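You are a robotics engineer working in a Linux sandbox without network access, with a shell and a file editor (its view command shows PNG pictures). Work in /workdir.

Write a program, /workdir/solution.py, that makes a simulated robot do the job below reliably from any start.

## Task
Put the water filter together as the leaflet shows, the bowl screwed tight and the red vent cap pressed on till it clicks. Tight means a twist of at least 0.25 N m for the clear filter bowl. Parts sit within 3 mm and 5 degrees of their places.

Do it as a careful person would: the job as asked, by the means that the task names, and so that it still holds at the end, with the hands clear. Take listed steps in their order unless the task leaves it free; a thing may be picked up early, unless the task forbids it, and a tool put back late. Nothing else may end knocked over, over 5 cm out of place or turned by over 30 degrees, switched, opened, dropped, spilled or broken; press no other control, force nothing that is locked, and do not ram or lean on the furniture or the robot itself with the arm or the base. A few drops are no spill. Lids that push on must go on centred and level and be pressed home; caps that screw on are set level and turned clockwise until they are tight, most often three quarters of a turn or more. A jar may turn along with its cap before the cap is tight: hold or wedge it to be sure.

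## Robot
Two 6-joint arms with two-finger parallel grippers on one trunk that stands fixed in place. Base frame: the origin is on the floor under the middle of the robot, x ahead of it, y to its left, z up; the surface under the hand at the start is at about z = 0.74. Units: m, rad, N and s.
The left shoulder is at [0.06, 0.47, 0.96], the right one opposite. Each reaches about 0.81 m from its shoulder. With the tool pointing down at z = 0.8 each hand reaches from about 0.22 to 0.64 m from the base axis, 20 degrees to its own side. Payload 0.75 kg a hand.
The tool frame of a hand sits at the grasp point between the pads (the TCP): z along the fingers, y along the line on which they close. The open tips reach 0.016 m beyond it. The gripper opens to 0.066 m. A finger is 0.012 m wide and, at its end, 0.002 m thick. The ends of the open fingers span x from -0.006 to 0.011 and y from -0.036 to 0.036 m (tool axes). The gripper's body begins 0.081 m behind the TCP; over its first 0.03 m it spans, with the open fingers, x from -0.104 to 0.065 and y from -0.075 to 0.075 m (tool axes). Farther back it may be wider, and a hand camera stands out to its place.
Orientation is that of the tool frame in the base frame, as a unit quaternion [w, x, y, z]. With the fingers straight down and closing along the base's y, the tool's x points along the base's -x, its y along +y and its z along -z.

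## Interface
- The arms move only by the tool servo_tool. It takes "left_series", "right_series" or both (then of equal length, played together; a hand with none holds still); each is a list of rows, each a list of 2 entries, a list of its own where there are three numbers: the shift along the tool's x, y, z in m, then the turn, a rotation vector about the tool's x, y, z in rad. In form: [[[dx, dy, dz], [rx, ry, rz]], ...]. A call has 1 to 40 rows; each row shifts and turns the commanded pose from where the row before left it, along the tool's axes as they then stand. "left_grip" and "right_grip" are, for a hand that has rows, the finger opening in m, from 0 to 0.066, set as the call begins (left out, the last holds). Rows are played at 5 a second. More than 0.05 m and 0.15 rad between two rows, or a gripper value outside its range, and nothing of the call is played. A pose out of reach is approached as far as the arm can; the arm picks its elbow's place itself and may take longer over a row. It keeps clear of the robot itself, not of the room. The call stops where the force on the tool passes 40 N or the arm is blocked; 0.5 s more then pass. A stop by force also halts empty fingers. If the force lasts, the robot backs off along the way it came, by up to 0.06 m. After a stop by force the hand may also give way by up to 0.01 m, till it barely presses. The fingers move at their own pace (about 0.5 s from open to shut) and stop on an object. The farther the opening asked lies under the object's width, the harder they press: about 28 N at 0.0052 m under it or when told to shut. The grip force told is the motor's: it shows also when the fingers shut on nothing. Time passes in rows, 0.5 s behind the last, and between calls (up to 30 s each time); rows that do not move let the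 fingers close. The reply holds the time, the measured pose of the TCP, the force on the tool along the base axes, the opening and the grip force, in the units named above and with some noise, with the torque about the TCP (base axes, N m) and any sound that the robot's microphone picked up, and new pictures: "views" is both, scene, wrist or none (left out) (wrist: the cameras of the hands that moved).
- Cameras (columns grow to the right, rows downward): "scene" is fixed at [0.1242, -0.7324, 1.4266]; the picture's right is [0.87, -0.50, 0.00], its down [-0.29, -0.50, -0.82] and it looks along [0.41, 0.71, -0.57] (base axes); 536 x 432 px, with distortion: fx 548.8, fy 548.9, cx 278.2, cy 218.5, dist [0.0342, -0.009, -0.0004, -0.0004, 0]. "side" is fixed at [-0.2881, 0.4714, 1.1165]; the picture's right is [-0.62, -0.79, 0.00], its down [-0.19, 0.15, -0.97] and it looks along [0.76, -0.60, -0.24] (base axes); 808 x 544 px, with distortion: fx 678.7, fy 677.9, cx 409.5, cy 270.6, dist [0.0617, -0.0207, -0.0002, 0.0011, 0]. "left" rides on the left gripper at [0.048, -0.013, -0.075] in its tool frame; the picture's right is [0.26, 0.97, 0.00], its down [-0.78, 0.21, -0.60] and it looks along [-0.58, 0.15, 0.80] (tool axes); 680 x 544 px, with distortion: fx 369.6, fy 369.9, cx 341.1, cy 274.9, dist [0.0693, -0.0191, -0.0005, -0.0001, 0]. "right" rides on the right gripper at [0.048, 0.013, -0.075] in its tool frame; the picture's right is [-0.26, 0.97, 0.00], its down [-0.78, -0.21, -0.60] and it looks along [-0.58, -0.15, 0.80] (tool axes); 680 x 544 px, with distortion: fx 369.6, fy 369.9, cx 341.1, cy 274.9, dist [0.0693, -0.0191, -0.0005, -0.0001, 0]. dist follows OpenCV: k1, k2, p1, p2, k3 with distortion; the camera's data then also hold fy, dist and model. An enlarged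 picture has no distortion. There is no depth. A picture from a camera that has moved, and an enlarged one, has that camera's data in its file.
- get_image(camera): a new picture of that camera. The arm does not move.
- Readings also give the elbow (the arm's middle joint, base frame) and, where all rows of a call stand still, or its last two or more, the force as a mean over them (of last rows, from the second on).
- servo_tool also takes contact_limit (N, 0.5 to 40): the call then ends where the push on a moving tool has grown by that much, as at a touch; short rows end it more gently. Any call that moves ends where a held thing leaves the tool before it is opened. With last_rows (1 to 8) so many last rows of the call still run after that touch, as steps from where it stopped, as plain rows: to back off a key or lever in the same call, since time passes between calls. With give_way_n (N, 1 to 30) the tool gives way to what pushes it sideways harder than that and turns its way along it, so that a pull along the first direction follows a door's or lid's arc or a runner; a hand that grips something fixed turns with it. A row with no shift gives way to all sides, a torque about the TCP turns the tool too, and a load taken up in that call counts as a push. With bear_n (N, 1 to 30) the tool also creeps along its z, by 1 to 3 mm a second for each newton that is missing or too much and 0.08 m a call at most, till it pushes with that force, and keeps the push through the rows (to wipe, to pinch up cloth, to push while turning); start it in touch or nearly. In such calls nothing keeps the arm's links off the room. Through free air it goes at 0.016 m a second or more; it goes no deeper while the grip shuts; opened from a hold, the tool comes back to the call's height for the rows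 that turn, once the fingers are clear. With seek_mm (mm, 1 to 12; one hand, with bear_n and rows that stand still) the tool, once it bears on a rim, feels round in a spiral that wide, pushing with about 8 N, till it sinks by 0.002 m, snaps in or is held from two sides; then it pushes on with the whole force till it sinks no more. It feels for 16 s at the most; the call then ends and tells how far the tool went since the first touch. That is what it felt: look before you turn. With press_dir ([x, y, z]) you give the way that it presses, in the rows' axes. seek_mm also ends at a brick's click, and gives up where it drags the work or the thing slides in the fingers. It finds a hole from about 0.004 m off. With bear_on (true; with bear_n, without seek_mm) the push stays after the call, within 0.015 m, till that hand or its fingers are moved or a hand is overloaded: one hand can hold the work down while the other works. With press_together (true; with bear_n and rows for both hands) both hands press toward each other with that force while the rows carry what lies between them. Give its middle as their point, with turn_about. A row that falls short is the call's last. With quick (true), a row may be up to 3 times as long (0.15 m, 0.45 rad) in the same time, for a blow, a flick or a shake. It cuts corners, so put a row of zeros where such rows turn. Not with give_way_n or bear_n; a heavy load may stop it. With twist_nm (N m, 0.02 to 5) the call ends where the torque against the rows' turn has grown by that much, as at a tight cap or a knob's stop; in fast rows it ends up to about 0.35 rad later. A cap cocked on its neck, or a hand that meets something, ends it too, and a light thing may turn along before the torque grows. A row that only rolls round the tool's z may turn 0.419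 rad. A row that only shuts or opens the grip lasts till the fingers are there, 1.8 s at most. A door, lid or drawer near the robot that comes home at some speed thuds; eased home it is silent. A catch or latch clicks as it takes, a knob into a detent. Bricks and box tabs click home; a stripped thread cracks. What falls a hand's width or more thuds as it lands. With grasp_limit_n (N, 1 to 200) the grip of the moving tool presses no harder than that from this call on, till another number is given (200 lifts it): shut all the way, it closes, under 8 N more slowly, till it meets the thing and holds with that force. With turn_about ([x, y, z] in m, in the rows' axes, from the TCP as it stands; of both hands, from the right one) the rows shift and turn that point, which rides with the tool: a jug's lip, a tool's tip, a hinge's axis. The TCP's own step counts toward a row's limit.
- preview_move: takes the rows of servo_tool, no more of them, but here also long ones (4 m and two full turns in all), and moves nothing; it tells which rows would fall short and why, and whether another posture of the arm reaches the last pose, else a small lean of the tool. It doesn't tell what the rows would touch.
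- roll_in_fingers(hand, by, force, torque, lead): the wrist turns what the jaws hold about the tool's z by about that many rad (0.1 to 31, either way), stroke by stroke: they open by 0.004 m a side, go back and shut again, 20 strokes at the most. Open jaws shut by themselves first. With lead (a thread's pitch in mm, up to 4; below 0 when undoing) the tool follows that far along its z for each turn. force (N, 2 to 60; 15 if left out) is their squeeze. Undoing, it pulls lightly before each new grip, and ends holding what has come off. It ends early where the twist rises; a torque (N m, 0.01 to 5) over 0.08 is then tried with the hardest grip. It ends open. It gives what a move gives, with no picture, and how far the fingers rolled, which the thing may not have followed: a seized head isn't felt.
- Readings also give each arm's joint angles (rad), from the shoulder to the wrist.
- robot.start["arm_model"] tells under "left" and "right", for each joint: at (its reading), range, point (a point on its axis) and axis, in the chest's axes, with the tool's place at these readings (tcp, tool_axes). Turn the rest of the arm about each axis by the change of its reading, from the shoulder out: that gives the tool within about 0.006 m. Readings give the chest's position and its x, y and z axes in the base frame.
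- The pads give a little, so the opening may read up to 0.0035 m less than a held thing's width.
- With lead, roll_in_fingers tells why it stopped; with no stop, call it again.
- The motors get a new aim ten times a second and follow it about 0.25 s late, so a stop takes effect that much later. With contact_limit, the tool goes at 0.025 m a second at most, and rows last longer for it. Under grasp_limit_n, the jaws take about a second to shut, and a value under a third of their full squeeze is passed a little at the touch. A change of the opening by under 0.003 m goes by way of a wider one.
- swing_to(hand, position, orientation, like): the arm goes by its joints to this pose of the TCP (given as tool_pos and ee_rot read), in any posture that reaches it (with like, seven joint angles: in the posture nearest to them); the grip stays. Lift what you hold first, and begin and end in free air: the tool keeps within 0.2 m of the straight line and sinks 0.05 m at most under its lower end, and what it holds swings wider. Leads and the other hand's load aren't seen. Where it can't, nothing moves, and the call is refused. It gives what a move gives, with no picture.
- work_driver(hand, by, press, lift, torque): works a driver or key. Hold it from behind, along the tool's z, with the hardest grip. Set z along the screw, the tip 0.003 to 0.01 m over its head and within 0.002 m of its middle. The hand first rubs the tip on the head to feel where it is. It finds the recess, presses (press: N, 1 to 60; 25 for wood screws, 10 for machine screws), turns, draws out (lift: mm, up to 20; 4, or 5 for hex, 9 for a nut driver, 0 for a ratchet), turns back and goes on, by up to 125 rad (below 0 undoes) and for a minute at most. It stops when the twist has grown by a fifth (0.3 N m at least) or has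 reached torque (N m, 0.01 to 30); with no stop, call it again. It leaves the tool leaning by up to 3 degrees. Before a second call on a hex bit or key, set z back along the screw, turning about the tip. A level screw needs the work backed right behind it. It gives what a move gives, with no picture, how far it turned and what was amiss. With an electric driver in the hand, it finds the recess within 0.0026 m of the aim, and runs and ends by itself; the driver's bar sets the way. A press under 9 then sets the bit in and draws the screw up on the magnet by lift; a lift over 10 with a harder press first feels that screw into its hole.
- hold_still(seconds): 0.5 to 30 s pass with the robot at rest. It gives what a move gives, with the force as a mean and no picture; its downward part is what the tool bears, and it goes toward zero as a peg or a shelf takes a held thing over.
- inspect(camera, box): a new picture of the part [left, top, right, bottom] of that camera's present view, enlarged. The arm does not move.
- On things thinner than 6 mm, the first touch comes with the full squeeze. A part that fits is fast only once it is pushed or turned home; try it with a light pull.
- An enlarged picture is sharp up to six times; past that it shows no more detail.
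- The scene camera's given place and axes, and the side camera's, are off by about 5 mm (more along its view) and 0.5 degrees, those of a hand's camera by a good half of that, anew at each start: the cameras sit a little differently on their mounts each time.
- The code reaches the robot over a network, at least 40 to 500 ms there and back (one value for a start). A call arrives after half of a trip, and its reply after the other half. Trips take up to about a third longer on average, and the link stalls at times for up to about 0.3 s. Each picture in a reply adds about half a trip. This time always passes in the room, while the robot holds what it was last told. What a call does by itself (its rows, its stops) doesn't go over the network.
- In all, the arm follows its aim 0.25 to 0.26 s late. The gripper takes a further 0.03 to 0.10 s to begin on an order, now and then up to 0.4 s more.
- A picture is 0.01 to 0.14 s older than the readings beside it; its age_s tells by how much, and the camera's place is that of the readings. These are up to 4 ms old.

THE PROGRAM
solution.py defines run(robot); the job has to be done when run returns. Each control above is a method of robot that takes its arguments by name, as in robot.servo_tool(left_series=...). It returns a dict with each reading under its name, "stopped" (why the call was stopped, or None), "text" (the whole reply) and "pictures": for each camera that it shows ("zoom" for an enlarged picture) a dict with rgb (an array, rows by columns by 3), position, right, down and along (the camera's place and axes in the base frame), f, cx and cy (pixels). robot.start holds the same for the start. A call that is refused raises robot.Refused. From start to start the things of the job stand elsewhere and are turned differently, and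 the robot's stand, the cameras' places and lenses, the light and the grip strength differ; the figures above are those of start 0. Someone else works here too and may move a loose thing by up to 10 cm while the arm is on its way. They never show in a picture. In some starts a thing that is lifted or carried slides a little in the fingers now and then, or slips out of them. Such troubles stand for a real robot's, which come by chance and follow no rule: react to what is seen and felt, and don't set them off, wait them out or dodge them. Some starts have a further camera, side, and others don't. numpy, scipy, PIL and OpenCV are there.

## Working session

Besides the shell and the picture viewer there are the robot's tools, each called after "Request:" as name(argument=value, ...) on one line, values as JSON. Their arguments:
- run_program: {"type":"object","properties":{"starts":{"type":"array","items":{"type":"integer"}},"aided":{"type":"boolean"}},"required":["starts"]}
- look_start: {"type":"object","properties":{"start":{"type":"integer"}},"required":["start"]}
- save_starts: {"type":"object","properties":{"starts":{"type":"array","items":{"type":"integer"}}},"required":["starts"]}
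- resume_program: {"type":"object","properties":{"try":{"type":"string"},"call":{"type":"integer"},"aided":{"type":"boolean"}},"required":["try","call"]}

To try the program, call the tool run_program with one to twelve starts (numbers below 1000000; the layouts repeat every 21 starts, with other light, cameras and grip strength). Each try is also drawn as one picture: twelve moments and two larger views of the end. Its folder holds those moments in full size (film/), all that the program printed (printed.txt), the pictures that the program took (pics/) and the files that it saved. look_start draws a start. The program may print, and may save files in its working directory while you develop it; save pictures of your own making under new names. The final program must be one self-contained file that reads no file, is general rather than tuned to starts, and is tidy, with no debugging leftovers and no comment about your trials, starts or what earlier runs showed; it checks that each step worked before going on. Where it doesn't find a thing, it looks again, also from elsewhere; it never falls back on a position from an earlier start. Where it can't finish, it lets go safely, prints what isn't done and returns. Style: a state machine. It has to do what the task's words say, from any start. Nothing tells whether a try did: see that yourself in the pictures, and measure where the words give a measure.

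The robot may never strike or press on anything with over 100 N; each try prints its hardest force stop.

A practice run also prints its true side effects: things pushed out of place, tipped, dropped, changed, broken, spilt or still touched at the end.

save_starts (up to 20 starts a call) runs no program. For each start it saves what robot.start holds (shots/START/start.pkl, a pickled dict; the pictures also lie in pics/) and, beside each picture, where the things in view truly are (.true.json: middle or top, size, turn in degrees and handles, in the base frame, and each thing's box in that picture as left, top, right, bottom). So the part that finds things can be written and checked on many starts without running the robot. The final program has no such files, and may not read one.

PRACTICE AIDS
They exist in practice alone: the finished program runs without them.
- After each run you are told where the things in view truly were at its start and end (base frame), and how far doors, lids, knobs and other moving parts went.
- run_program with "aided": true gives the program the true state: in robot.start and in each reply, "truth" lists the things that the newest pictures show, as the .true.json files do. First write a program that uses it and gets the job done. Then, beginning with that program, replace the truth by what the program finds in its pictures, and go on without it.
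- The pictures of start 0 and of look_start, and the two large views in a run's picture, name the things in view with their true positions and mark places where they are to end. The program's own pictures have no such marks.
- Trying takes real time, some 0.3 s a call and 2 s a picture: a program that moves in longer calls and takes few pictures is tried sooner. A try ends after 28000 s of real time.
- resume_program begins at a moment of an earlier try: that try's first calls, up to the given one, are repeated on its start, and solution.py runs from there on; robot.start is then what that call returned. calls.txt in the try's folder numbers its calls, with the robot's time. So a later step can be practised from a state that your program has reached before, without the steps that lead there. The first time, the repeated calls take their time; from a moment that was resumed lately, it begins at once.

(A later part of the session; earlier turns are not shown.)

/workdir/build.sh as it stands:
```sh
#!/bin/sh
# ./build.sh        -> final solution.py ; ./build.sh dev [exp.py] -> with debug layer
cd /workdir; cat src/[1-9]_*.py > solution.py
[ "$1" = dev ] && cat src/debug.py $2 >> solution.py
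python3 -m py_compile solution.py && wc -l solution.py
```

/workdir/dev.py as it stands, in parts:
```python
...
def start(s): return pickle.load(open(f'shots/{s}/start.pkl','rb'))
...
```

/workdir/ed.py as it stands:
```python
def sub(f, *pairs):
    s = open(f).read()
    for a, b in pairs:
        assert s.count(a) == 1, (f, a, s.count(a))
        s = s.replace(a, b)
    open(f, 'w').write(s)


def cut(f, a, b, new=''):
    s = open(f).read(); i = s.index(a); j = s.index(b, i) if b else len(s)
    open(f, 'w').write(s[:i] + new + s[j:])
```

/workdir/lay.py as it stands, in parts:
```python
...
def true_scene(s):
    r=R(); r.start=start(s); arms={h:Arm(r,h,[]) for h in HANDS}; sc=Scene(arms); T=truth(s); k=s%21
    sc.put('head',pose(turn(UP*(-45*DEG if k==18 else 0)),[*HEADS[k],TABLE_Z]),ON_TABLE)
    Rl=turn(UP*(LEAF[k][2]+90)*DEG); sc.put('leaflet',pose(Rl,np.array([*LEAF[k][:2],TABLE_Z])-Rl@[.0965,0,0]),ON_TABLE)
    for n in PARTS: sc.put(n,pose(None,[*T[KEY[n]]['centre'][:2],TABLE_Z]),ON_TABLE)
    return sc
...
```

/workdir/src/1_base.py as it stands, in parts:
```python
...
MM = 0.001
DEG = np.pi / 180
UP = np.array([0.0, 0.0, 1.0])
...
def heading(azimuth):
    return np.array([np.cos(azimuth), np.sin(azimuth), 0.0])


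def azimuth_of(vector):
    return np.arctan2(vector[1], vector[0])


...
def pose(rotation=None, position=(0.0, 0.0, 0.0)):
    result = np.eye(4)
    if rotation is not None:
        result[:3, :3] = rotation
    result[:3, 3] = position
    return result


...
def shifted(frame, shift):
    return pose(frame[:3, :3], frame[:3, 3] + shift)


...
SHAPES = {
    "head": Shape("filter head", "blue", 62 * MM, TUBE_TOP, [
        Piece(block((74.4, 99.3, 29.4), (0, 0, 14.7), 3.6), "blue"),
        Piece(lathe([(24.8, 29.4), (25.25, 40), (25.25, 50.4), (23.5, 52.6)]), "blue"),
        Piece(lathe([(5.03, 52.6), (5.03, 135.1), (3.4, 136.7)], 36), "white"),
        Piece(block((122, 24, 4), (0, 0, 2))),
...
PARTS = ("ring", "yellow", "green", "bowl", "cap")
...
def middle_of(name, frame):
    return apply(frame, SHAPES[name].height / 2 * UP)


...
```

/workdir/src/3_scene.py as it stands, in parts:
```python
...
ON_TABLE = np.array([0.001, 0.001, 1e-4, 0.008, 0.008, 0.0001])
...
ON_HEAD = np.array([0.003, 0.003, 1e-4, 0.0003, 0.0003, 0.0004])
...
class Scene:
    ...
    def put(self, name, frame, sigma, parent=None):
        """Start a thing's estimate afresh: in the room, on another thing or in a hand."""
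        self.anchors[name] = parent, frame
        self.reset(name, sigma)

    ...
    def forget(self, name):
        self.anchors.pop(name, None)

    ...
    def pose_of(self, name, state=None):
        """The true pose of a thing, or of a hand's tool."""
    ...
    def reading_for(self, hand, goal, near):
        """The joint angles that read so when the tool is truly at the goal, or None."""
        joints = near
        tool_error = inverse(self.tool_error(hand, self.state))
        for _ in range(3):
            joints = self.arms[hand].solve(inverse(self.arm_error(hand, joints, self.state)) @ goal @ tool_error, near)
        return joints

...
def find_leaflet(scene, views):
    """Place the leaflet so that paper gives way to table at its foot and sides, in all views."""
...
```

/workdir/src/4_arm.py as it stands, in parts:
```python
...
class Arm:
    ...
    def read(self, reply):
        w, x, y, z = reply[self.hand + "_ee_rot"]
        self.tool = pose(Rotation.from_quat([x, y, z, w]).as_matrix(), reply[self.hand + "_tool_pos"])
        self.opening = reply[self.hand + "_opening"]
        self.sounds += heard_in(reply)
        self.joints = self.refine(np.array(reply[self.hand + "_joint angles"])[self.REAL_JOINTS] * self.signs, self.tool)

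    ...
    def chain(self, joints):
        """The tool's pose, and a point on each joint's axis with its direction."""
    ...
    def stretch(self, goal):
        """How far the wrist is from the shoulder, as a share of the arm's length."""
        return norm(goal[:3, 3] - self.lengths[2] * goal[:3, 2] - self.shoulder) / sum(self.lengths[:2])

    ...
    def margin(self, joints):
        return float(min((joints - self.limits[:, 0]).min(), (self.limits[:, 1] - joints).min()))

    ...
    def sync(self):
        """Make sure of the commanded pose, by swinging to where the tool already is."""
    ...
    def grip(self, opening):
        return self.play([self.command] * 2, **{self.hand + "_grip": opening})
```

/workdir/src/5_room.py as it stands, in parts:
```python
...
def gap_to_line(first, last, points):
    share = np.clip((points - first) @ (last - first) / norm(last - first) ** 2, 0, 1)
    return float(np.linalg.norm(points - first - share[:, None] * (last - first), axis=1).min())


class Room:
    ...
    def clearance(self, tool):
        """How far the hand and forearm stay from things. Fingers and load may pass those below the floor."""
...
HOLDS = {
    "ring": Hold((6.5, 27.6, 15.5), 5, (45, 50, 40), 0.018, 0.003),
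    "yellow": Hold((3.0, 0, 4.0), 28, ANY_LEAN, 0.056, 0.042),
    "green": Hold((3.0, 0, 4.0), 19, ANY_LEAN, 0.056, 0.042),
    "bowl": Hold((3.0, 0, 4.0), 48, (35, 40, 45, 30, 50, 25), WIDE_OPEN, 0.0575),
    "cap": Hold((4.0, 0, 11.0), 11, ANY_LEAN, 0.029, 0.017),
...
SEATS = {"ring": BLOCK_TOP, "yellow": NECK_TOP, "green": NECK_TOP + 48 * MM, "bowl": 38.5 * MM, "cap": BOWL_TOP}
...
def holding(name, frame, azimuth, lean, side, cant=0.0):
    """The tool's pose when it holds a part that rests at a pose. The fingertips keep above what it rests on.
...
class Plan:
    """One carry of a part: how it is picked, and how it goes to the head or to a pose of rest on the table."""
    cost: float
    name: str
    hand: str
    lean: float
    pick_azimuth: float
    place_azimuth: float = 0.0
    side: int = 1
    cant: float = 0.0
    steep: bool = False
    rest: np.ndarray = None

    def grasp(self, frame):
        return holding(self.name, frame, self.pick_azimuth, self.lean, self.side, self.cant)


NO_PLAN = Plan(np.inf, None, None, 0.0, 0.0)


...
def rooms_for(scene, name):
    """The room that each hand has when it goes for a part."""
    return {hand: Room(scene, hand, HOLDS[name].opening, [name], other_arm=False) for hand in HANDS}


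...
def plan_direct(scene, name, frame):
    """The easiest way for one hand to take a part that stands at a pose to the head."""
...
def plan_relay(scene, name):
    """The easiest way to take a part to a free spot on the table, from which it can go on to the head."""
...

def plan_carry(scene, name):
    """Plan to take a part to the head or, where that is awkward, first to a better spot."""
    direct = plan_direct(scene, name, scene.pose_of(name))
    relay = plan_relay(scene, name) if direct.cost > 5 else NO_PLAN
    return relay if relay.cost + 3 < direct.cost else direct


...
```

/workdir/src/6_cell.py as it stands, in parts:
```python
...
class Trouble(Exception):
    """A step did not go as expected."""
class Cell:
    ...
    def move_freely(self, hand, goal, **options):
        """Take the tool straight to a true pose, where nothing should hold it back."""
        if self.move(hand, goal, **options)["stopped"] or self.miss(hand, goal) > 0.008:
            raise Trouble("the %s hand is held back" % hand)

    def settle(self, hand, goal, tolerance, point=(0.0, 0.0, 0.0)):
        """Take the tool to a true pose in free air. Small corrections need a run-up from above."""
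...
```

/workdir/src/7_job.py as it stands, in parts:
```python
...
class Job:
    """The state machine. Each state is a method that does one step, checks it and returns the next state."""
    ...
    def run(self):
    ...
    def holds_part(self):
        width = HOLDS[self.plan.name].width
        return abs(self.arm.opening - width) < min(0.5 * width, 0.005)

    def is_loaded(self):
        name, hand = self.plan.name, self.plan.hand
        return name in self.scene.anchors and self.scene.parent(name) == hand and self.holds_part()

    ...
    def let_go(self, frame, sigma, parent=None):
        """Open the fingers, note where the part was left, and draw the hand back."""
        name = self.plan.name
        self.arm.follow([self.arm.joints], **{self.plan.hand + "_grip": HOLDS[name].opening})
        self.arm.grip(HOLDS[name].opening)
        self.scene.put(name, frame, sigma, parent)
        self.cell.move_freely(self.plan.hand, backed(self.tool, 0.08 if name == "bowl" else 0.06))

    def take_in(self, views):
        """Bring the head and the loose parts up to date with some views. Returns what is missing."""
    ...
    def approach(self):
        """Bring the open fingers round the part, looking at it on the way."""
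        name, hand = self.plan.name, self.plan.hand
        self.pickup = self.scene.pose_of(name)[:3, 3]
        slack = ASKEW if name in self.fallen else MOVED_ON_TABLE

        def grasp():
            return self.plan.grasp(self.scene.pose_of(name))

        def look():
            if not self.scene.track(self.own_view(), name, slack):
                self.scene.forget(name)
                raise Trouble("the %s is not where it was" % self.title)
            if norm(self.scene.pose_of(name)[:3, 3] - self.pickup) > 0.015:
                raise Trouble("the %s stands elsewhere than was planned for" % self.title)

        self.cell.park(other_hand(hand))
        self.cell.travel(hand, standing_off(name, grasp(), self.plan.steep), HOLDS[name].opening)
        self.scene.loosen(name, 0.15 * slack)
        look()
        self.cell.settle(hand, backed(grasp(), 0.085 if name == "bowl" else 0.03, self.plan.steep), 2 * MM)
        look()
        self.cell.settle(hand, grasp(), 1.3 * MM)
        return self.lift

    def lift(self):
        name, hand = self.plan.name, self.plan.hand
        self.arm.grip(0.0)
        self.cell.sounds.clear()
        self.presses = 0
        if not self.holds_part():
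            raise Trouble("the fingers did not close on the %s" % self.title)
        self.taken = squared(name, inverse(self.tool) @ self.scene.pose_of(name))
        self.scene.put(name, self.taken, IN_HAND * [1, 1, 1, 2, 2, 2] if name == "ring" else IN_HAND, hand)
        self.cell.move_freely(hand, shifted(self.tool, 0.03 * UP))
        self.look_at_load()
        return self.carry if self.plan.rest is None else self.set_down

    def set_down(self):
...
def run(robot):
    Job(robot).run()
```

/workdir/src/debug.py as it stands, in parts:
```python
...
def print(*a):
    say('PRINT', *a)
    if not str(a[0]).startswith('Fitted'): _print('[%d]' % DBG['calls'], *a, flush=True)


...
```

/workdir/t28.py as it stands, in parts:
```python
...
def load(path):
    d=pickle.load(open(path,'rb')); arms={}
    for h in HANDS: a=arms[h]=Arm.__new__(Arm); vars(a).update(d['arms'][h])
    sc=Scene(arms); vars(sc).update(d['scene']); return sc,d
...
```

```bash
cd /workdir && cat src/debug.py; echo ------; cat e27.py; echo ------; cat e28.py; echo -----; cat e26.py; cat v.sh; sed -n 60,90p runs/062_start500024/calls.txt
```

```text
# ================================================================ DEV LAYER
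import pickle, time
np.set_printoptions(precision=4, suppress=True, linewidth=200)
DBG = dict(n=0, robot=None, calls=0, clock=0, truth={}, draw=True, log=[])
TKEY = dict(ring='black', yellow='yellow', green='green', bowl='clear', cap='red')


_print = print


def say(*a):
    with open('log.txt', 'a') as f: _print('[%3d %5.1f]' % (DBG['calls'], DBG['clock']), *a, file=f)


def print(*a):
    say('PRINT', *a)
    if not str(a[0]).startswith('Fitted'): _print('[%d]' % DBG['calls'], *a, flush=True)


class Spy:
    def __init__(self, robot):
        self._r = robot; self.start = robot.start; self.Refused = robot.Refused; self._note(robot.start)

    def _note(self, reply):
        DBG['clock'] = reply.get('clock', DBG['clock'])
        for t in reply.get('truth') or []:
            if isinstance(t, dict): DBG['truth'][t['name'].split()[0]] = dict(t, call=DBG['calls'])

    def __getattr__(self, name):
        f = getattr(self._r, name)
        def call(**kw):
            r = f(**kw); DBG['calls'] += 1; self._note(r); DBG['last'] = r
            extra = [l for l in r['text'].split('\n') if not l.startswith(('clock', 'left_', 'right_', 'chest', 'truth', 'left joints allow', 'right joints allow', 'stops so far'))]
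            if name not in ('get_image', 'inspect') and (r['stopped'] or any(extra)): say('   !!', name, [l[:110] for l in extra])
            return r
        return call


_read = Arm.read


def read(self, reply):
    _read(self, reply); self.squeeze = reply[self.hand + "_grip_force"]; self.force = np.array(reply[self.hand + "_force"]); self.torque = np.array(reply[self.hand + "_wrist_torque"])


Arm.read = read
_recognise = Scene.recognise


def recognise(self, views, name, *a):
    DBG['quiet'] = True; t = time.process_time()
    try: ok = _recognise(self, views, name, *a)
    finally: DBG['quiet'] = False
    say('   recognise', name, ok, 'cpu %.1f' % (time.process_time() - t))
    for v in views if ok else []: self.copy().observe(v, name)
    return ok


Scene.recognise = recognise
_measure, _accept, _observe = Scene.measure, Scene.accept, Scene.observe


def dbg_draw(scene, view, name, pieces, before, ok, text):
    im = view.rgb.astype(np.uint8)[:, :, ::-1].copy()
    pieces = pieces or (BOWL_ON_HEAD if (name, scene.parent(name)) == ('bowl', 'head') else SHAPES[name].pieces)
    others, masks = ([], []) if name in HANDS else (scene.surroundings(view, name), scene.finger_masks(view))
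    pts = []
    for frame, col in ((before, (0, 160, 255)), (scene.relative(view, name, scene.state), (0, 255, 0) if ok else (0, 0, 255))):
        for o in trace(view, pieces, frame, others, masks):
            for p in o.pixels[::2]: cv2.circle(im, (int(p[0] * 8), int(p[1] * 8)), 6, col, -1, cv2.LINE_AA, 3); pts.append(p)
    if not pts: return
    if view.camera in HANDS: im = im[::-1, ::-1].copy()
    cv2.putText(im, text, (4, 16), 0, .5, (255, 255, 255), 3); cv2.putText(im, text, (4, 16), 0, .5, (0, 0, 0), 1)
    DBG['n'] += 1
    cv2.imwrite('d%03d_%03d_%s_%s.jpg' % (DBG['calls'], DBG['n'], view.camera, name), im, [1, 85])


def observe(self, view, name, *a, **kw):
    before = self.relative(view, name, self.state); got = []
    def spy(s, *b, **k):
        r = _measure(s, *b, **k); got.append(r); return r
    Scene.measure = spy
    try: ok = _observe(self, view, name, *a, **kw)
    finally: Scene.measure = _measure
    if got and got[0] and not DBG.get('quiet'):
        f = got[0][0]
        text = '%s %s%s %s sup %.2f n %d sur %.1f d(mm) %s rot %.1f' % (name, view.camera, '*' if not view.dist.any() else '', 'ok' if ok else 'NO', f.support, f.count, f.surprise, np.round(f.change[3:] / MM, 1), norm(f.change[:2]) / DEG)
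        say('     obs', text)
        if DBG['draw']: dbg_draw(self, view, name, kw.get('pieces') or (a[0] if len(a) > 0 else None), before, ok, text)
    return ok


Scene.observe = observe


def report(cell, name):
    P = cell.scene.pose_of(name); c = apply(P, np.array([0, 0, SHAPES[name].height / 2])); t = DBG['truth'].get(TKEY.get(name))
    s = '%s est %s tilt %.1f' % (name, np.round(c / MM, 1), tilt_of(P) / DEG)
    if 'head' in cell.scene.anchors and name != 'head': s += ' foot-head %s' % np.round((P[:3, 3] - cell.scene.pose_of('head')[:3, 3]) / MM, 1)
    if t: s += ' | true(%d) %s tilt %s yaw %s' % (t['call'], np.round(np.array(t['centre']) / MM), t['tilt'], t['yaw'])
    say('  >>', s)


_move = Cell.move


def move(self, hand, *goals, **kw):
    r = _move(self, hand, *goals, **kw); goal = goals[-1]; T = self.scene.pose_of(hand); arm = self.arms[hand]
    say('   mv', hand, 'to', np.round(goal[:3, 3] / MM), 'err', np.round((T[:3, 3] - goal[:3, 3]) / MM, 1), 'deg', np.round(turn_vector(T[:3, :3] @ goal[:3, :3].T) / DEG, 1),
        'b', np.round(arm.bias / MM, 1), 'F', np.round(arm.force).astype(int), 'M', np.round(arm.torque, 2), 'op %.1f/%.0f' % (arm.opening / MM, arm.squeeze))
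    return r


Cell.move = move
_travel = Cell.travel


def travel(self, hand, goal, *a, **kw):
    t = time.process_time(); r = _travel(self, hand, goal, *a, **kw); T = self.scene.pose_of(hand); arm = self.arms[hand]
    say('   travel', hand, 'q', np.round(arm.joints, 2), 'op %.1f' % (arm.opening / MM), 'cpu %.1f' % (time.process_time() - t))
    return r


Cell.travel = travel
_push = Arm.push


def push(self, force, **kw):
    before = self.tool; r = _push(self, force, **kw)
    if force: say('   push', force, 'moved', np.round((self.tool - before)[:3, 3] / MM, 1), 'deg', np.round(turn_vector(self.tool[:3, :3] @ before[:3, :3].T) / DEG, 1), 'F', self.force, 'M', self.torque)
    return r


Arm.push = push
_fit_outline = fit_outline


def measure(self, view, name, pieces=None, *a, **kw):
    r = _measure0(self, view, name, pieces, *a, **kw)
    if r and name not in HANDS and not pieces:
        DBG['log'].append(('fit', DBG['calls'], view.camera, float(view.rgb[::3, ::3].sum(dtype=float)), view.cast, name, self.relative(view, name, self.state), r[2],
                           {o: self.relative(view, o, self.state) for o in self.anchors if o != name}, self.finger_masks(view), r[0].support, r[0].change))
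    return r


_measure0 = _measure; _measure = Scene.measure = measure
_run = globals().get('run')


def _state(n):
    f = getattr(Job, n)
    def g(self, *a, **k):
        p = self.plan; t = time.process_time()
        if n in STATES:
            say('STATE', n, p.name, p.hand, ('cost %.1f cant %d lean %d side %d az %d %d spot %s' % (p.cost, round(p.cant / DEG), round(p.lean / DEG), p.side, p.pick_azimuth / DEG, p.place_azimuth / DEG, p.rest is not None and (np.round(p.rest[:3, 3], 3), round(tilt_of(p.rest) / DEG)))) if n == 'approach' else '')
            keep(self.cell, '%03d_%s' % (DBG['calls'], n), job={k: vars(v) if isinstance(v, Plan) else v for k, v in vars(self).items() if k not in ('cell', 'scene') and not callable(v)}, state=n)
        try: r = f(self, *a, **k)
        except Trouble as e:
            if n in STATES: say('TROUBLE in', n, e)
            raise
        if n in ('see_load', 'seen_at', 'approach', 'review') and p.name in self.scene.anchors: report(self.cell, p.name)
        if n == 'examine_fallen':
            for o in self.to_do:
                if o in self.scene.anchors and (o in self.fallen or o == self.to_do[0]): report(self.cell, o)
        if n == 'take_in':
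            for o in self.to_do:
                if o in self.scene.anchors: report(self.cell, o)
            say('missing', r, 'cpu %.1f' % (time.process_time() - t))
        if n == 'turn_bowl': say('turned', round(self.turned / DEG, 1), 'short %.1f twist %.2f' % (r / DEG, r / self.arm.give()), 'M', self.arm.torque, 'F', self.arm.force, 'op %.1f' % (self.arm.opening / MM))
        if n == 'reach_round_bowl': p = self.plan; say('strokes', p.hand, 'lean', round(p.lean / DEG, 1), 'az', round(p.pick_azimuth / DEG), round(p.place_azimuth / DEG), 'q', np.round(self.arm.joints, 2))
        if n in ('choose', 'examine_fallen'): say('cpu %.1f' % (time.process_time() - t))
        return r
    g.__name__ = n; setattr(Job, n, g)


import re as _re
_JOB_SRC = open('/workdir/src/7_job.py').read()
STATES = [n for n, f in vars(Job).items() if callable(f) and n not in ('run', '__init__') and (_re.search(r'return [^\n]*self\.%s\b(?!\()|: self\.%s\b(?!\()|, self\.%s\)|= self\.%s\b(?!\()' % (n, n, n, n), _JOB_SRC) or n in ('begin', 'give_up'))]
for _n in STATES + ['see_load', 'seen_at', 'take_in', 'turn_bowl', 'reach_round_bowl']: _state(_n)


def resume(robot, path, state=None):
    cell, extra = restore(robot, path); job = Job.__new__(Job); job.twist = 0.0; job.rounds = job.presses = 0; job.fallen = set(); job.taken = None; job.pickup = np.zeros(3); vars(job).update(extra['job']); job.plan.pop('spot', None); job.plan = Plan(**job.plan); job.cell, job.scene = cell, cell.scene
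    if job.taken is None and job.plan.name in job.scene.anchors: job.taken = job.scene.local(job.plan.name)
    job.begin = getattr(job, state or extra['state'])
    return job


def keep(cell, tag, **extra):
    d = dict(scene={k: v for k, v in vars(cell.scene).items() if k not in ('arms', 'shaken_view')}, casts=cell.casts, first=[{k: v for k, v in vars(w).items() if k not in ('rgb', 'maps')} for w in cell.first_views], arms={h: {k: v for k, v in vars(a).items() if k != 'robot'} for h, a in cell.arms.items()},
             extra={k: vars(v) if isinstance(v, Plan) else v for k, v in extra.items()}, calls=DBG['calls'])
    pickle.dump(d, open('keep_%s.pkl' % tag, 'wb'))


def restore(robot, path):
    d = pickle.load(open(path, 'rb')); cell = Cell.__new__(Cell); cell.robot = robot; cell.casts = d['casts']; cell.arms = {}; cell.sounds = d['arms']['left']['sounds']
    for h in HANDS: a = cell.arms[h] = Arm.__new__(Arm); vars(a).update(d['arms'][h]); a.robot = robot; a.sounds = cell.sounds
    cell.scene = Scene.__new__(Scene); cell.scene.mishaps = []; vars(cell.scene).update(d['scene']); cell.scene.arms = cell.arms; DBG['calls'] = d['calls']; cell.scene.shaken_view = None
    cell.first_views = [View.__new__(View) for w in d['first']]
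    for v, w in zip(cell.first_views, d['first']): vars(v).update(w)
    return cell, d['extra']


def run(robot):
    try: (globals().get('experiment') or _run)(Spy(robot))
    finally: pickle.dump(DBG['log'], open('log.pkl', 'wb'))
------


def experiment(robot):
    job = resume(robot, KEEP)
    t = job.tick_off
    def stop():
        t(); print('part done'); return None
    job.tick_off = stop
    job.run()
------


def experiment(robot):
    resume(robot, KEEP).run()
-----


class Stop(Exception): pass


def truth_of(job, name):
    t = DBG['truth'].get(TKEY[name])
    return 'true(%d) %s tilt %s yaw %s' % (t['call'] - DBG['calls'], np.round(np.array(t['centre']) / MM), t['tilt'], t['yaw'])


def gap_round(scene, name, frame):
    return min(gap_to([piece for piece in SHAPES[other].pieces if piece.planes is not None], scene.pose_of(other), apply(frame, skin(name))) for other in set(scene.anchors) - {name, "ring"})


def experiment(robot):
    """Practice: let parts go a little above the table, close to the head, and recover them."""
    global plan_next
    job = Job(robot); cell = job.cell; scene = job.scene
    job.begin()
    rng = np.random.default_rng(int(robot.start['left_tool_pos'][0] * 1e4) + int(robot.start['right_tool_pos'][0] * 1e4))
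    dropped = []
    def pn(scene, name, later):
        if dropped and norm(job.on_head(name)[:2, 3]) > 0.1: raise Stop()
        if dropped: return plan_relay(scene, name)
        return easiest(*plan_picks(scene, name, [50]))
    plan_next = pn
    def carry():
        name, hand = job.plan.name, job.plan.hand
        room = Room(scene, hand, HOLDS[name].width + 0.012, other_arm=False); rests = []
        while len(rests) < 25:
            tip = 90 if rng.uniform() < 0.8 else 0
            f = resting(name, apply(scene.pose_of('head'), np.array([rng.uniform(-.12, .03), rng.uniform(-.13, .13), 0])), rng.uniform(-np.pi, np.pi), tip * DEG)
            if 0.001 < gap_round(scene, name, f) < 0.006:
                s = scene.copy(); s.put(name, f, ON_TABLE); p = plan_picks(s, name, range(-60, 61, 20))[0]
                if p.cant or rng.uniform() < 0.05: rests += [(3 * k, shifted(f, h * UP)) for k, h in enumerate((0.012, 0.024))]
        cost, az, rest = best_rest(room, name, scene.local(name), rests)
        if rest is None: raise Stop()
        job.plan = replace(job.plan, place_azimuth=az)
        cell.travel(hand, job.carrying(rest, 0.03)); job.see_load(); cell.settle(hand, job.carrying(rest, 0.0), 2 * MM)
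        job.arm.grip(min(HOLDS[name].width + 0.012, WIDE_OPEN)); dropped.append(1)
        cell.move(hand, backed(job.tool, 0.06, True))
        job.fallen.add(name); scene.forget(name); cell.park(hand); job.plan = NO_PLAN
        print('let go', name, 'aimed', np.round(middle_of(name, rest) / MM), 'tilt %.0f' % (tilt_of(rest) / DEG))
        return job.survey
    job.carry = carry
    for name in ORDER:
        job.to_do = [name] + [o for o in PARTS if o != name]; job.rounds = 30; job.fallen = set(); dropped.clear(); job.plan = NO_PLAN; job.begin = job.survey; scene.mishaps.clear()
        try: job.run(); ok = 'GAVE UP'
        except Stop: ok = 'done' if dropped else 'skipped'
        cell.look_all()
        print('RESULT', name, ok, truth_of(job, name))
        if ok == 'GAVE UP': break
#!/bin/sh
# ./v.sh RUN [from to] : brief log, or the full one between two calls
f=$(ls -d /workdir/runs/$1* | tail -1)/log.txt
if [ -n "$2" ]; then awk -v a=$2 -v b=$3 '{ if (match($0,/^\[ *[0-9]+/)) n=substr($0,2,RLENGTH-1)+0; if (n>=a && n<=b) print }' $f | cut -c1-190
else grep -E "STATE (approach|fit|screw|search|set_down|recover|give|review)|TROUBLE|!!|push|prove_tight M|Not done|Traceback|Error" $f | cut -c1-170; fi
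60 146.9 s servo_tool
61 148.5 s servo_tool
62 149.6 s servo_tool
63 152.1 s servo_tool
64 153.0 s servo_tool
65 153.4 s inspect
66 154.3 s get_image
67 155.4 s servo_tool
68 156.5 s servo_tool
69 156.8 s get_image
70 162.0 s servo_tool
71 163.1 s servo_tool
72 167.1 s servo_tool
73 168.0 s servo_tool
74 170.1 s servo_tool
75 172.0 s servo_tool
76 176.0 s servo_tool
77 177.4 s servo_tool
78 177.5 s get_image
79 178.5 s servo_tool
80 179.6 s servo_tool
81 179.9 s get_image
82 191.4 s get_image
83 192.4 s servo_tool
84 193.4 s servo_tool
85 193.8 s get_image
86 203.7 s get_image
87 204.7 s servo_tool
88 205.8 s servo_tool
89 206.1 s get_image
90 215.4 s get_image
```

Request:
save_starts(starts=[500024])

```text
shots/500024: start.pkl, pics/000_scene.true.json, pics/000_right.true.json, pics/000_left.true.json, pics/000_side.true.json
```

```bash
cd /workdir && cat > tmp/p.py <<'E'
from ed import *
sub('src/5_room.py',
('''    steep: bool = False
    rest: np.ndarray = None

    def grasp(self, frame):
        return holding(self.name, frame, self.pick_azimuth, self.lean, self.side, self.cant)
''','''    steep: bool = False
    short: float = 0.0
    rest: np.ndarray = None

    def grasp(self, frame):
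        """The tool's pose at the part. A hold that stays short by all it can has only the fingertips on it."""
        shortfall = 0.3 * SHAPES[self.name].height * UP - 0.45 * HOLDS[self.name].width * heading(self.pick_azimuth)
        return shifted(holding(self.name, frame, self.pick_azimuth, self.lean, self.side, self.cant), self.short * shortfall)
'''),
('''def plan_carry(scene, name):
    """Plan to take a part to the head or, where that is awkward, first to a better spot."""
    direct = plan_direct(scene, name, scene.pose_of(name))
    relay = plan_relay(scene, name) if direct.cost > 5 else NO_PLAN
    return relay if relay.cost + 3 < direct.cost else direct
''','''def plan_draw(scene, name):
    """Plan to reach a far part with a flat, outstretched hand, and to slide it nearer."""
    frame, rooms = scene.pose_of(name), rooms_for(scene, name).values()
    for short, lean, room in product(np.linspace(0.2, 1.0, 9), np.array([55, 60, 65]) * DEG, rooms):
        arm, azimuth = room.arm, azimuth_of(frame[:3, 3] - room.arm.shoulder)
        rest = shifted(frame, -0.07 * heading(azimuth))
        plan = Plan(15.0, name, arm.hand, lean, azimuth, azimuth, short=short, rest=rest)
        joints = scene.reading_for(arm.hand, plan.grasp(frame), None)
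        if arm.margin(joints) > 0.015 * (1 - short) and arm.stretch(arm.chain(joints)[0]) < 0.985:
            way = gap_to_line(middle_of(name, frame), middle_of(name, rest), room.points) - SHAPES[name].radius
            if min(way, room.clearance(plan.grasp(frame)), room.clearance(plan.grasp(rest))) > 3 * MM:
                return plan
    return NO_PLAN


def plan_carry(scene, name):
    """Plan to take a part to the head or, where that is awkward, first to a better spot."""
    direct = plan_direct(scene, name, scene.pose_of(name))
    relay = plan_relay(scene, name) if direct.cost > 5 else NO_PLAN
    best = relay if relay.cost + 3 < direct.cost else direct
    return plan_draw(scene, name) if best is NO_PLAN else best
'''))
sub('src/7_job.py',
('''        self.cell.settle(hand, grasp(), 1.3 * MM)
        return self.lift

    def lift(self):
        name, hand = self.plan.name, self.plan.hand
        self.arm.grip(0.0)
        self.cell.sounds.clear()
        self.presses = 0
        if not self.holds_part():
            raise Trouble("the fingers did not close on the %s" % self.title)
''','''        self.cell.settle(hand, grasp(), 1.3 * MM)
        return self.draw_in if self.plan.short else self.lift

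    def draw_in(self):
        """Slide a part that only the fingertips reach over the table, to where it can be taken properly."""
        self.grip_part()
        self.cell.move_freely(self.plan.hand, shifted(self.plan.grasp(self.plan.rest), 0.002 * UP), step=0.005)
        self.let_go(self.plan.rest, ON_TABLE)
        return self.survey

    def lift(self):
        name, hand = self.plan.name, self.plan.hand
        self.grip_part()
        self.cell.sounds.clear()
        self.presses = 0
'''),
('''    def is_loaded(self):
''','''    def grip_part(self):
        self.arm.grip(0.0)
        if not self.holds_part():
            raise Trouble("the fingers did not close on the %s" % self.title)

    def is_loaded(self):
'''),
('''        self.arm.grip(0.0)
        if not self.holds_part():
            raise Trouble("the fingers did not close on the bowl")
        return self.tool
''','''        self.grip_part()
        return self.tool
'''))
E
PYTHONPATH=. python3 tmp/p.py
cat > e29.py <<'E'


def experiment(robot):
    robot.start = pickle.load(open('/workdir/shots/500024/start.pkl', 'rb'))
    job = Job(robot); cell, scene = job.cell, job.scene
    find_leaflet(scene, cell.first_views); job.take_in(cell.first_views); find_leaflet(scene, cell.first_views)
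    r = robot.hold_still(seconds=0.5)
    for arm in cell.arms.values(): arm.read(r); arm.command = arm.tool; arm.sync()
    for n in PARTS[:2]: scene.put(n, pose(None, SEATS[n] * UP), ON_HEAD, 'head'); job.to_do.remove(n)
    job.begin = job.survey
    t = job.tick_off
    def stop():
        t(); print('part done'); return None
    job.tick_off = stop
    job.run()
E
cat > t41.py <<'E'
from lay import *
for name,s in (('green',14),('cap',13),('yellow',14),('bowl',14),('ring',14)):
  for D in (.71,.72,.73,.74,.75,.756,.76,.765,.77):
    sc=true_scene(s)
    for a in sc.arms.values(): a.camera=pose(None,[.048,0,-.075])
    for o in PARTS[:PARTS.index(name)]: sc.put(o,pose(None,SEATS[o]*UP),ON_HEAD,'head')
    for o in PARTS[PARTS.index(name)+1:]: sc.forget(o)
    sc.put(name,pose(None,np.array([.06,.47,.74])+D*heading(-.35 if s==14 else 0.1)),ON_TABLE)
    p=plan_draw(sc,name); print(name,D,'NONE' if p is NO_PLAN else (round(p.short,2),round(p.lean/DEG)),end='; ')
  print()
E
OMP_NUM_THREADS=1 python3 t41.py; ./build.sh dev e29.py
```

```text
2563 solution.pyTraceback (most recent call last):
  File "/workdir/t41.py", line 9, in <module>
    p=plan_draw(sc,name); print(name,D,'NONE' if p is NO_PLAN else (round(p.short,2),round(p.lean/DEG)),end='; ')
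  File "<string>", line 1488, in plan_draw
  File "<string>", line 639, in reading_for
  File "<string>", line 604, in arm_error
  File "<string>", line 983, in chain
TypeError: 'NoneType' object is not subscriptable
```

```bash
cd /workdir && sed -i 's/scene.reading_for(arm.hand, plan.grasp(frame), None)/scene.reading_for(arm.hand, plan.grasp(frame), arm.solve(plan.grasp(frame)))/' src/5_room.py && OMP_NUM_THREADS=1 python3 t41.py; ./build.sh dev e29.py
```

```text
green 0.71 (np.float64(0.2), 55); green 0.72 (np.float64(0.2), 55); green 0.73 (np.float64(0.2), 55); green 0.74 (np.float64(0.2), 55); green 0.75 (np.float64(0.5), 60); green 0.756 (np.float64(0.7), 60); green 0.76 (np.float64(0.9), 60); green 0.765 NONE; green 0.77 NONE; 
cap 0.71 (np.float64(0.2), 55); cap 0.72 (np.float64(0.2), 55); cap 0.73 (np.float64(0.2), 55); cap 0.74 (np.float64(0.2), 55); cap 0.75 (np.float64(0.9), 55); cap 0.756 NONE; cap 0.76 NONE; cap 0.765 NONE; cap 0.77 NONE; 
yellow 0.71 (np.float64(0.2), 55); yellow 0.72 (np.float64(0.2), 55); yellow 0.73 (np.float64(0.2), 55); yellow 0.74 (np.float64(0.2), 55); yellow 0.75 (np.float64(0.3), 60); yellow 0.756 (np.float64(0.5), 60); yellow 0.76 (np.float64(0.6), 65); yellow 0.765 (np.float64(0.8), 60); yellow 0.77 (np.float64(1.0), 60); 
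bowl 0.71 (np.float64(0.2), 55); bowl 0.72 (np.float64(0.2), 55); bowl 0.73 (np.float64(0.2), 55); bowl 0.74 (np.float64(0.2), 55); bowl 0.75 (np.float64(0.2), 55); bowl 0.756 (np.float64(0.2), 55); bowl 0.76 (np.float64(0.2), 60); bowl 0.765 (np.float64(0.3), 65); bowl 0.77 (np.float64(0.4), 65); 
ring 0.71 (np.float64(0.2), 55); ring 0.72 (np.float64(0.2), 55); ring 0.73 (np.float64(0.2), 55); ring 0.74 (np.float64(0.2), 55); ring 0.75 NONE; ring 0.756 NONE; ring 0.76 NONE; ring 0.765 NONE; ring 0.77 NONE; 
2563 solution.py
```

Request:
resume_program(try="062_start500024", call=81, aided=true)

```text
start 500024: the program ran to its end; ended at 637 s after 137 calls; force stops 0; side effects: none; picture: runs/064_start500024/film.png
truly, at the start (base frame, m): black seal ring middle [0.358, -0.038, 0.744], turned 62.0 degrees; yellow softener cartridge middle [0.469, 0.087, 0.764], turned 117.0 degrees; green carbon cartridge middle [0.681, 0.184, 0.756], turned 126.0 degrees; clear filter bowl middle [0.401, -0.265, 0.799], turned 39.0 degrees; red vent cap middle [0.47, 0.287, 0.748], turned -17.0 degrees
truly, at the end (base frame, m): black seal ring middle [0.52, -0.049, 0.774], turned 46.0 degrees; yellow softener cartridge middle [0.521, -0.05, 0.817], turned 106.0 degrees; green carbon cartridge middle [0.52, -0.051, 0.857], turned 87.0 degrees; clear filter bowl middle [0.401, -0.265, 0.799], turned 39.0 degrees; red vent cap middle [0.47, 0.287, 0.748], turned -17.0 degrees; leaflet middle [0.671, -0.114, 0.873], turned -97.0 degrees
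[26] Setback: the left hand does not come to its place.
[55] Setback: the left hand does not come to its place.
[82] Setback: the left hand does not come to its place.
[137] part done
```

```bash
cd /workdir; ./v.sh 064 5 110 | grep -v "obs \|missing" | cut -c1-210
```

```text
[  7 206.8]   >> green est [753.8 171.9 756. ] tilt 0.0 foot-head [234.8 223.    0. ] | true(7) [755. 172. 756.] tilt 0 yaw 126.0
[  7 206.8]   >> bowl est [ 400.9 -266.4  799.3] tilt 0.0 foot-head [-118.1 -215.4    0. ] | true(7) [ 401. -265.  799.] tilt 0 yaw 39.0
[  7 206.8]   >> cap est [468.6 285.9 748.5] tilt 0.0 foot-head [-50.4 337.    0. ] | true(7) [470. 287. 748.] tilt 0 yaw -17.0
[  7 206.8] STATE choose None None 
[  7 206.8] cpu 8.6
[  7 206.8] STATE approach green left cost 15.0 cant 0 lean 60 side 1 az -23 -23 spot (array([0.689, 0.2  , 0.74 ]), 0)
[  8 223.1]    mv left to [690. 200. 802.] err [-0.4  0.7 -0.7] deg [0.2 0.1 0.2] b [0. 0. 0.] F [-3  2 -1] M [ 0.06 -0.04 -0.06] op 56.0/0
[  8 223.1]    travel left q [-0.41  0.94  1.32 -0.05 -0.19  0.04] op 56.0 cpu 0.1
[ 10 226.9]    mv left to [717. 188. 784.] err [-0.7 -0.6 -0.5] deg [-0.2  0.3  0.1] b [0. 0. 0.] F [-2  0 -1] M [-0.09 -0.04  0.08] op 56.0/0
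[ 12 234.4]    mv left to [741. 178. 770.] err [ 3.4 10.1 -1.2] deg [1.5 0.4 2.8] b [0.3 0.3 0.2] F [ 2 -2 -5] M [-0.19 -0.12 -0.11] op 56.0/0
[ 13 241.5]    mv left to [739. 173. 770.] err [3.2 5.8 0.5] deg [ 0.8 -0.5  1.9] b [-1.5 -4.9  0.7] F [ 0  1 -2] M [-0.16 -0.05 -0.06] op 56.0/0
[ 16 260.5]    mv left to [738. 173. 769.] err [ -7.7  -0.5 -12.3] deg [ 1.3  4.1 -0.8] b [-2.3 -5.   0.1] F [17 -5 -5] M [0.11 0.26 0.  ] op 56.0/0
[ 17 267.7]    mv left to [743. 176. 774.] err [2.8 3.6 0. ] deg [0.4 0.2 1.2] b [ 2.7 -2.2  5. ] F [ 7 -6 -4] M [-0.01  0.17  0.08] op 56.0/0
[ 19 279.9]    mv left to [741. 175. 772.] err [ -5.6 -11.   -3.2] deg [-0.9  1.4 -2.8] b [-0.1 -2.9  2.5] F [ 6  1 -6] M [ 0.11  0.18 -0.15] op 56.0/0
[ 21 293.8]    mv left to [744. 182. 772.] err [ 1.9  8.4 -2.5] deg [1.2 1.  2. ] b [2.8 4.  2.8] F [-4  5  1] M [-0.22 -0.14 -0.02] op 56.0/1
[ 23 307.1]    mv left to [741. 176. 772.] err [ -4.8 -11.5   0.3] deg [-1.   0.9 -3.2] b [ 0.4 -2.2  2.7] F [ 3  0 -5] M [ 0.09  0.18 -0.21] op 56.0/0
[ 24 314.4]    mv left to [743. 183. 771.] err [-0.9 -7.4  3.6] deg [-1.   0.  -2.1] b [2.6 4.7 1.2] F [ 3  0 -3] M [ 0.11 -0.01 -0.1 ] op 56.0/0
[ 25 322.7]    mv left to [743. 183. 768.] err [ -3.2 -10.4   3. ] deg [-1.   0.6 -2.6] b [ 1.8  5.  -1.2] F [-4 -2  4] M [ 0.07 -0.2   0.19] op 56.0/0
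[ 26 330.3]    mv left to [743. 183. 767.] err [-3.3 -7.6 -2. ] deg [-0.9  0.7 -2.1] b [ 2.5  5.  -2.1] F [-2 -2  0] M [ 0.01 -0.18  0.14] op 56.0/0
[ 26 330.3] TROUBLE in approach the left hand does not come to its place
[ 26 330.3] PRINT Setback: the left hand does not come to its place.
[ 26 330.3] STATE recover green left 
[ 28 334.1]    mv left to [740. 175. 796.] err [-1.2  0.4 -4.5] deg [0.1 1.  0. ] b [ 2.9  5.  -0.1] F [-4 -2  0] M [ 0.02 -0.12  0.01] op 56.0/0
[ 29 338.9]    mv left to [ 330.  330. 1000.] err [3.3 1.3 2.9] deg [ 0.1  0.3 -0.1] b [0. 0. 0.] F [ 7 -1  2] M [ 0.11  0.21 -0.09] op 56.0/0
[ 29 338.9]    travel left q [-0.32 -0.32  2.14 -0.27  1.07  0.87] op 56.0 cpu 0.1
[ 30 340.2] STATE survey green left 
[ 34 342.4]   >> green est [759.1 162.7 756. ] tilt 0.0 foot-head [240.2 213.3   0. ] | true(34) [760. 163. 756.] tilt 0 yaw 127.0
[ 34 342.4]   >> bowl est [ 400.7 -265.8  799.3] tilt 0.0 foot-head [-118.2 -215.2    0. ] | true(34) [ 401. -265.  799.] tilt 0 yaw 39.0
[ 34 342.4]   >> cap est [468.4 286.3 748.5] tilt 0.0 foot-head [-50.5 336.9   0. ] | true(34) [470. 287. 748.] tilt 0 yaw -17.0
[ 34 342.4] STATE choose None None 
[ 34 342.4] cpu 5.5
[ 34 342.4] STATE approach green left cost 15.0 cant 0 lean 60 side 1 az -23 -23 spot (array([0.695, 0.191, 0.74 ]), 0)
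[ 35 354.7]    mv left to [694. 191. 802.] err [ 0.9 -0.3  0.3] deg [ 0.1  0.6 -0.1] b [0. 0. 0.] F [-1  1 -1] M [ 0.05  0.   -0.02] op 56.0/0
[ 35 354.7]    travel left q [-0.42  0.95  1.27  0.04 -0.14 -0.06] op 56.0 cpu 0.1
[ 37 358.5]    mv left to [718. 181. 787.] err [ 0.5 -1.2  0.5] deg [ 0.1  0.4 -0.1] b [0. 0. 0.] F [ 5 -3 -3] M [-0.14 -0.08  0.  ] op 56.0/0
[ 39 364.9]    mv left to [741. 171. 772.] err [-2.  -8.4  0.8] deg [-0.6  0.7 -2. ] b [-0.2  0.6 -0.2] F [ 8  2 -5] M [ 0.08  0.18 -0.12] op 56.0/0
[ 41 376.3]    mv left to [742. 175. 772.] err [ 2.3  7.7 -2.2] deg [1.  1.1 2. ] b [ 0.9  4.5 -0.5] F [ 3 -2 -3] M [-0.21 -0.14 -0.01] op 56.0/0
[ 43 386.6]    mv left to [741. 169. 773.] err [-2.  -7.4  3.1] deg [-0.9  0.6 -1.9] b [-0.7 -1.6  0.9] F [-1 -1  0] M [ 0.08  0.   -0.02] op 56.0/0
[ 45 398.2]    mv left to [742. 174. 771.] err [ 0.3  8.9 -9.8] deg [1.9 1.2 2.4] b [ 0.6  2.9 -1.1] F [ 0  2 -3] M [-0.24 -0.19 -0.1 ] op 56.0/0
[ 46 406.9]    mv left to [742. 168. 777.] err [-1.2 -4.9  0.1] deg [-0.2  0.6 -0.9] b [ 0.2 -3.   4.3] F [ 7 -1 -3] M [-0.14 -0.21  0.06] op 56.0/0
[ 47 412.6]    mv left to [742. 172. 774.] err [-0.1  2.4 -3.9] deg [0.7 0.5 0.8] b [0.7 0.9 2.1] F [-3  4 -1] M [-0.08 -0.28 -0.12] op 56.0/0
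[ 49 426.4]    mv left to [742. 170. 775.] err [2.8 2.9 0. ] deg [0.8 0.1 1.4] b [ 0.4 -0.7  3. ] F [ 4 -6 -4] M [-0.13 -0.03  0.01] op 56.0/0
[ 51 437.2]    mv left to [740. 169. 774.] err [-3.2 -9.5  1.1] deg [-0.5  0.6 -2. ] b [-1.2 -1.8  1.5] F [ 4  0 -2] M [ 0.02 -0.27  0.06] op 56.0/0
[ 53 448.3]    mv left to [743. 174. 772.] err [3.7 7.2 0.8] deg [1.  0.2 2.4] b [1.  3.8 0.2] F [ 4 -6 -4] M [0.09 0.24 0.16] op 56.0/0
[ 55 460.9]    mv left to [740. 169. 772.] err [ -2.4 -11.    6.6] deg [-1.   0.4 -2.4] b [-1.4 -1.7 -0.3] F [-2 -1  3] M [ 0.05 -0.27  0.08] op 56.0/0
[ 55 460.9] TROUBLE in approach the left hand does not come to its place
[ 55 460.9] PRINT Setback: the left hand does not come to its place.
[ 55 460.9] STATE recover green left 
[ 57 464.5]    mv left to [738. 158. 809.] err [ 0.1 -0.8 -2.4] deg [ 0.3  0.3 -0.1] b [ 0.5  4.7 -3.4] F [10 -1 -4] M [ 0.11  0.23 -0.08] op 56.0/0
[ 58 469.2]    mv left to [ 330.  330. 1000.] err [ 2.4 -1.9  1.7] deg [ 0.2  0.3 -0.2] b [0. 0. 0.] F [ 0  1 -2] M [-0.15 -0.1   0.08] op 56.0/0
[ 58 469.2]    travel left q [-0.33 -0.32  2.14 -0.26  1.07  0.86] op 56.0 cpu 0.1
[ 59 470.5] STATE survey green left 
[ 63 472.7]    recognise green True cpu 0.6
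[ 63 472.7]   >> green est [763.4 155.7 756. ] tilt 0.4 foot-head [244.7 206.1  -0. ] | true(63) [765. 155. 756.] tilt 0 yaw 126.0
[ 63 472.7]   >> bowl est [ 400.7 -265.5  799.3] tilt 0.0 foot-head [-118.2 -215.1    0.1] | true(63) [ 401. -265.  799.] tilt 0 yaw 39.0
[ 63 472.7]   >> cap est [468.2 286.5 748.5] tilt 0.0 foot-head [-50.6 336.9   0. ] | true(63) [470. 287. 748.] tilt 0 yaw -17.0
[ 63 472.7] STATE choose None None 
[ 63 472.7] cpu 0.0
[ 63 472.7] STATE examine_fallen None None 
[ 67 472.7]    recognise green True cpu 2.1
[ 67 472.7]   >> green est [759.8 159.3 756. ] tilt 0.0 foot-head [240.4 209.8   0. ] | true(67) [765. 155. 756.] tilt 0 yaw 126.0
[ 67 472.7] cpu 3.7
[ 67 472.7] STATE choose None None 
[ 67 472.7] cpu 5.7
[ 67 472.7] STATE approach green left cost 15.0 cant 0 lean 60 side 1 az -23 -23 spot (array([0.696, 0.188, 0.74 ]), 0)
[ 68 490.6]    mv left to [695. 188. 802.] err [-0.2 -1.4 -1.5] deg [0.2 0.5 0.2] b [0. 0. 0.] F [-2  0 -2] M [-0.15 -0.21  0.09] op 56.0/0
[ 68 490.6]    travel left q [-0.43  0.96  1.26 -0.04 -0.14  0.02] op 56.0 cpu 0.1
[ 70 494.2]    mv left to [721. 175. 787.] err [-0.  -2.9  1.5] deg [-0.1  0.5 -0. ] b [0. 0. 0.] F [-1  0  0] M [ 0.14  0.15 -0.08] op 56.0/0
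[ 71 497.1]    mv left to [721. 177. 786.] err [ 0.6 -1.6  0.2] deg [0.  0.2 0. ] b [ 0.   1.4 -0.8] F [ 4 -3 -4] M [-0.07  0.05  0.06] op 56.0/0
[ 73 500.7]    mv left to [745. 166. 772.] err [-1.6  0.   3. ] deg [ 0.3  0.1 -0.1] b [-0.3  1.5 -0.5] F [ 6 -3 -1] M [ 0.18  0.26 -0.08] op 56.0/0
[ 74 503.2]    mv left to [745. 166. 770.] err [-1.3 -0.7  6.7] deg [-0.1  0.  -0.2] b [ 0.6  0.7 -1.8] F [ 2 -2  1] M [ 0.18  0.21 -0.07] op 56.0/0
[ 75 505.1]    !! servo_tool ['left hand out of reach, approached as far as the arm can: row 6 (row 6: joint 2 at its end (1 is at the should']
[ 75 505.1]    mv left to [746. 166. 768.] err [-0.5  1.3  9.4] deg [ 0.  -0.4  0.3] b [ 1.   0.7 -4.2] F [ 1 -2  3] M [ 0.2   0.2  -0.05] op 56.0/0
[ 76 507.1]    !! servo_tool ['left hand out of reach, approached as far as the arm can: row 6 (row 6: joint 2 at its end (1 is at the should']
[ 76 507.1]    mv left to [746. 165. 767.] err [ 1.7 -0.9 17.2] deg [-0.3 -0.9  0.1] b [ 0.7 -0.3 -5. ] F [-9  4  5] M [ 0.2   0.17 -0.05] op 56.0/0
[ 77 508.8]    !! servo_tool ['left hand out of reach, approached as far as the arm can: row 5 (row 5: joint 2 at its end (1 is at the should']
[ 77 508.8]    mv left to [744. 165. 767.] err [ 6.4 -1.  21.4] deg [-1.1 -2.8  0.1] b [-0.5  0.3 -5. ] F [ 4 -2  2] M [0.04 0.28 0.04] op 56.0/0
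[ 78 511.6]    mv left to [741. 166. 767.] err [-0.6 -4.   6.5] deg [-0.6 -0.  -0.8] b [-3.5  0.7 -5. ] F [-1  0 -3] M [ 0.02 -0.21 -0.05] op 56.0/0
[ 79 514.8]    mv left to [743. 167. 767.] err [ 3.4 -1.4 14.5] deg [-0.8 -0.7  0.1] b [-1.4  2.4 -5. ] F [-14   5   3] M [-0.19 -0.19  0.05] op 56.0/0
[ 80 517.3]    mv left to [742. 167. 767.] err [-0.4 -4.7  8.6] deg [-0.3 -0.3 -0.7] b [-2.4  1.9 -5. ] F [-2  0 -1] M [ 0.17  0.19 -0.06] op 56.0/0
[ 81 519.9]    mv left to [744. 168. 767.] err [ 3.1 -0.9 13.1] deg [-0.4 -0.7  0.1] b [-1.   3.3 -5. ] F [-14   5   3] M [-0.04 -0.3   0.02] op 56.0/0
[ 82 522.2]    mv left to [743. 167. 767.] err [-0.  -4.4  9.6] deg [-0.5 -0.3 -0.7] b [-2.   2.1 -5. ] F [-10   1   1] M [ 0.02 -0.26 -0.03] op 56.0/0
[ 82 522.2] TROUBLE in approach the left hand does not come to its place
[ 82 522.2] PRINT Setback: the left hand does not come to its place.
[ 82 522.2] STATE recover green left 
[ 84 526.1]    mv left to [744. 162. 808.] err [ 1.3 -1.2  9.9] deg [-0.4 -0.5 -0. ] b [-1.   3.3 -5. ] F [-10   4   0] M [-0.17 -0.23  0.04] op 56.0/0
[ 86 531.9]    mv left to [ 330.  330. 1000.] err [ 0.2  0.3 -0.2] deg [ 0.3 -0.2  0.1] b [0. 0. 0.] F [ 1 -1 -2] M [ 0.05 -0.17  0.01] op 56.0/0
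[ 86 531.9]    travel left q [-0.33 -0.33  2.15 -0.26  1.05  0.86] op 56.0 cpu 0.1
[ 87 533.0] STATE survey green left 
[ 91 535.3]   >> green est [762.3 157.1 756. ] tilt 0.0 foot-head [243.6 206.6   0. ] | true(91) [765. 155. 756.] tilt 0 yaw 126.0
[ 91 535.3]   >> bowl est [ 400.7 -264.7  799.3] tilt 0.0 foot-head [-117.9 -215.2    0.1] | true(91) [ 401. -265.  799.] tilt 0 yaw 39.0
[ 91 535.3]   >> cap est [467.8 287.3 748.5] tilt 0.0 foot-head [-50.8 336.8   0. ] | true(91) [470. 287. 748.] tilt 0 yaw -17.0
[ 91 535.3] STATE choose None None 
[ 91 535.3] cpu 0.0
[ 91 535.3] STATE examine_fallen None None 
[ 95 535.3]    recognise green True cpu 2.8
[ 95 535.3]   >> green est [759.3 160.  756. ] tilt 0.0 foot-head [240.4 209.5   0. ] | true(95) [765. 155. 756.] tilt 0 yaw 126.0
[ 95 535.3] cpu 4.6
[ 95 535.3] STATE choose None None 
[ 95 535.3] cpu 8.8
[ 95 535.3] STATE approach green left cost 15.0 cant 0 lean 60 side 1 az -23 -23 spot (array([0.695, 0.188, 0.74 ]), 0)
[ 96 555.8]    mv left to [693. 189. 803.] err [-1.2  0.5  0.5] deg [ 0.1  0.2 -0.1] b [0. 0. 0.] F [-7  2  1] M [-0.11 -0.12  0.05] op 56.0/0
[ 96 555.8]    travel left q [-0.42  0.94  1.28  0.02 -0.15 -0.03] op 56.0 cpu 0.1
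[ 98 559.5]    mv left to [719. 177. 788.] err [ 0.3 -1.   0.4] deg [ 0.2  0.1 -0.1] b [0. 0. 0.] F [ 2 -1  0] M [0.07 0.26 0.03] op 56.0/0
[100 563.1]    mv left to [742. 167. 773.] err [0.3 0.7 2.5] deg [ 0.2  0.1 -0.1] b [-0.2  0.5 -0.2] F [-6  3  1] M [-0.11 -0.06  0.06] op 56.0/0
[101 565.6]    mv left to [742. 166. 772.] err [ 0.2 -1.5  5.1] deg [-0.1 -0.1 -0. ] b [-0.2 -0.1 -1.3] F [-13   6   4] M [-0.03 -0.09  0.02] op 56.0/0
[102 568.0]    mv left to [742. 167. 770.] err [0.3 0.2 4.1] deg [-0.1 -0.2  0.1] b [-0.2  0.7 -3.2] F [-13   7   4] M [-0.18 -0.21  0.03] op 56.0/0
[102 568.0]   >> green est [761.7 157.8 756. ] tilt 0.0 foot-head [243.3 206.8   0. ] | true(102) [765. 155. 756.] tilt 0 yaw 126.0
[102 568.0] STATE draw_in green left 
[104 573.6]    mv left to [676. 197. 775.] err [-0.3 -0.2 -0.2] deg [ 0.2  0.1 -0. ] b [-0.2  0.3 -3.7] F [-1  2  0] M [-0.01 -0.17 -0.03] op 38.9/33
[107 578.7]    mv left to [629. 218. 805.] err [-0.5 -0.6 -2.4] deg [0.  0.3 0.1] b [-0.2  0.3 -3.7] F [ 2 -1 -4] M [-0.09 -0.15 -0.03] op 55.9/0
[107 578.7] STATE survey green left 
```

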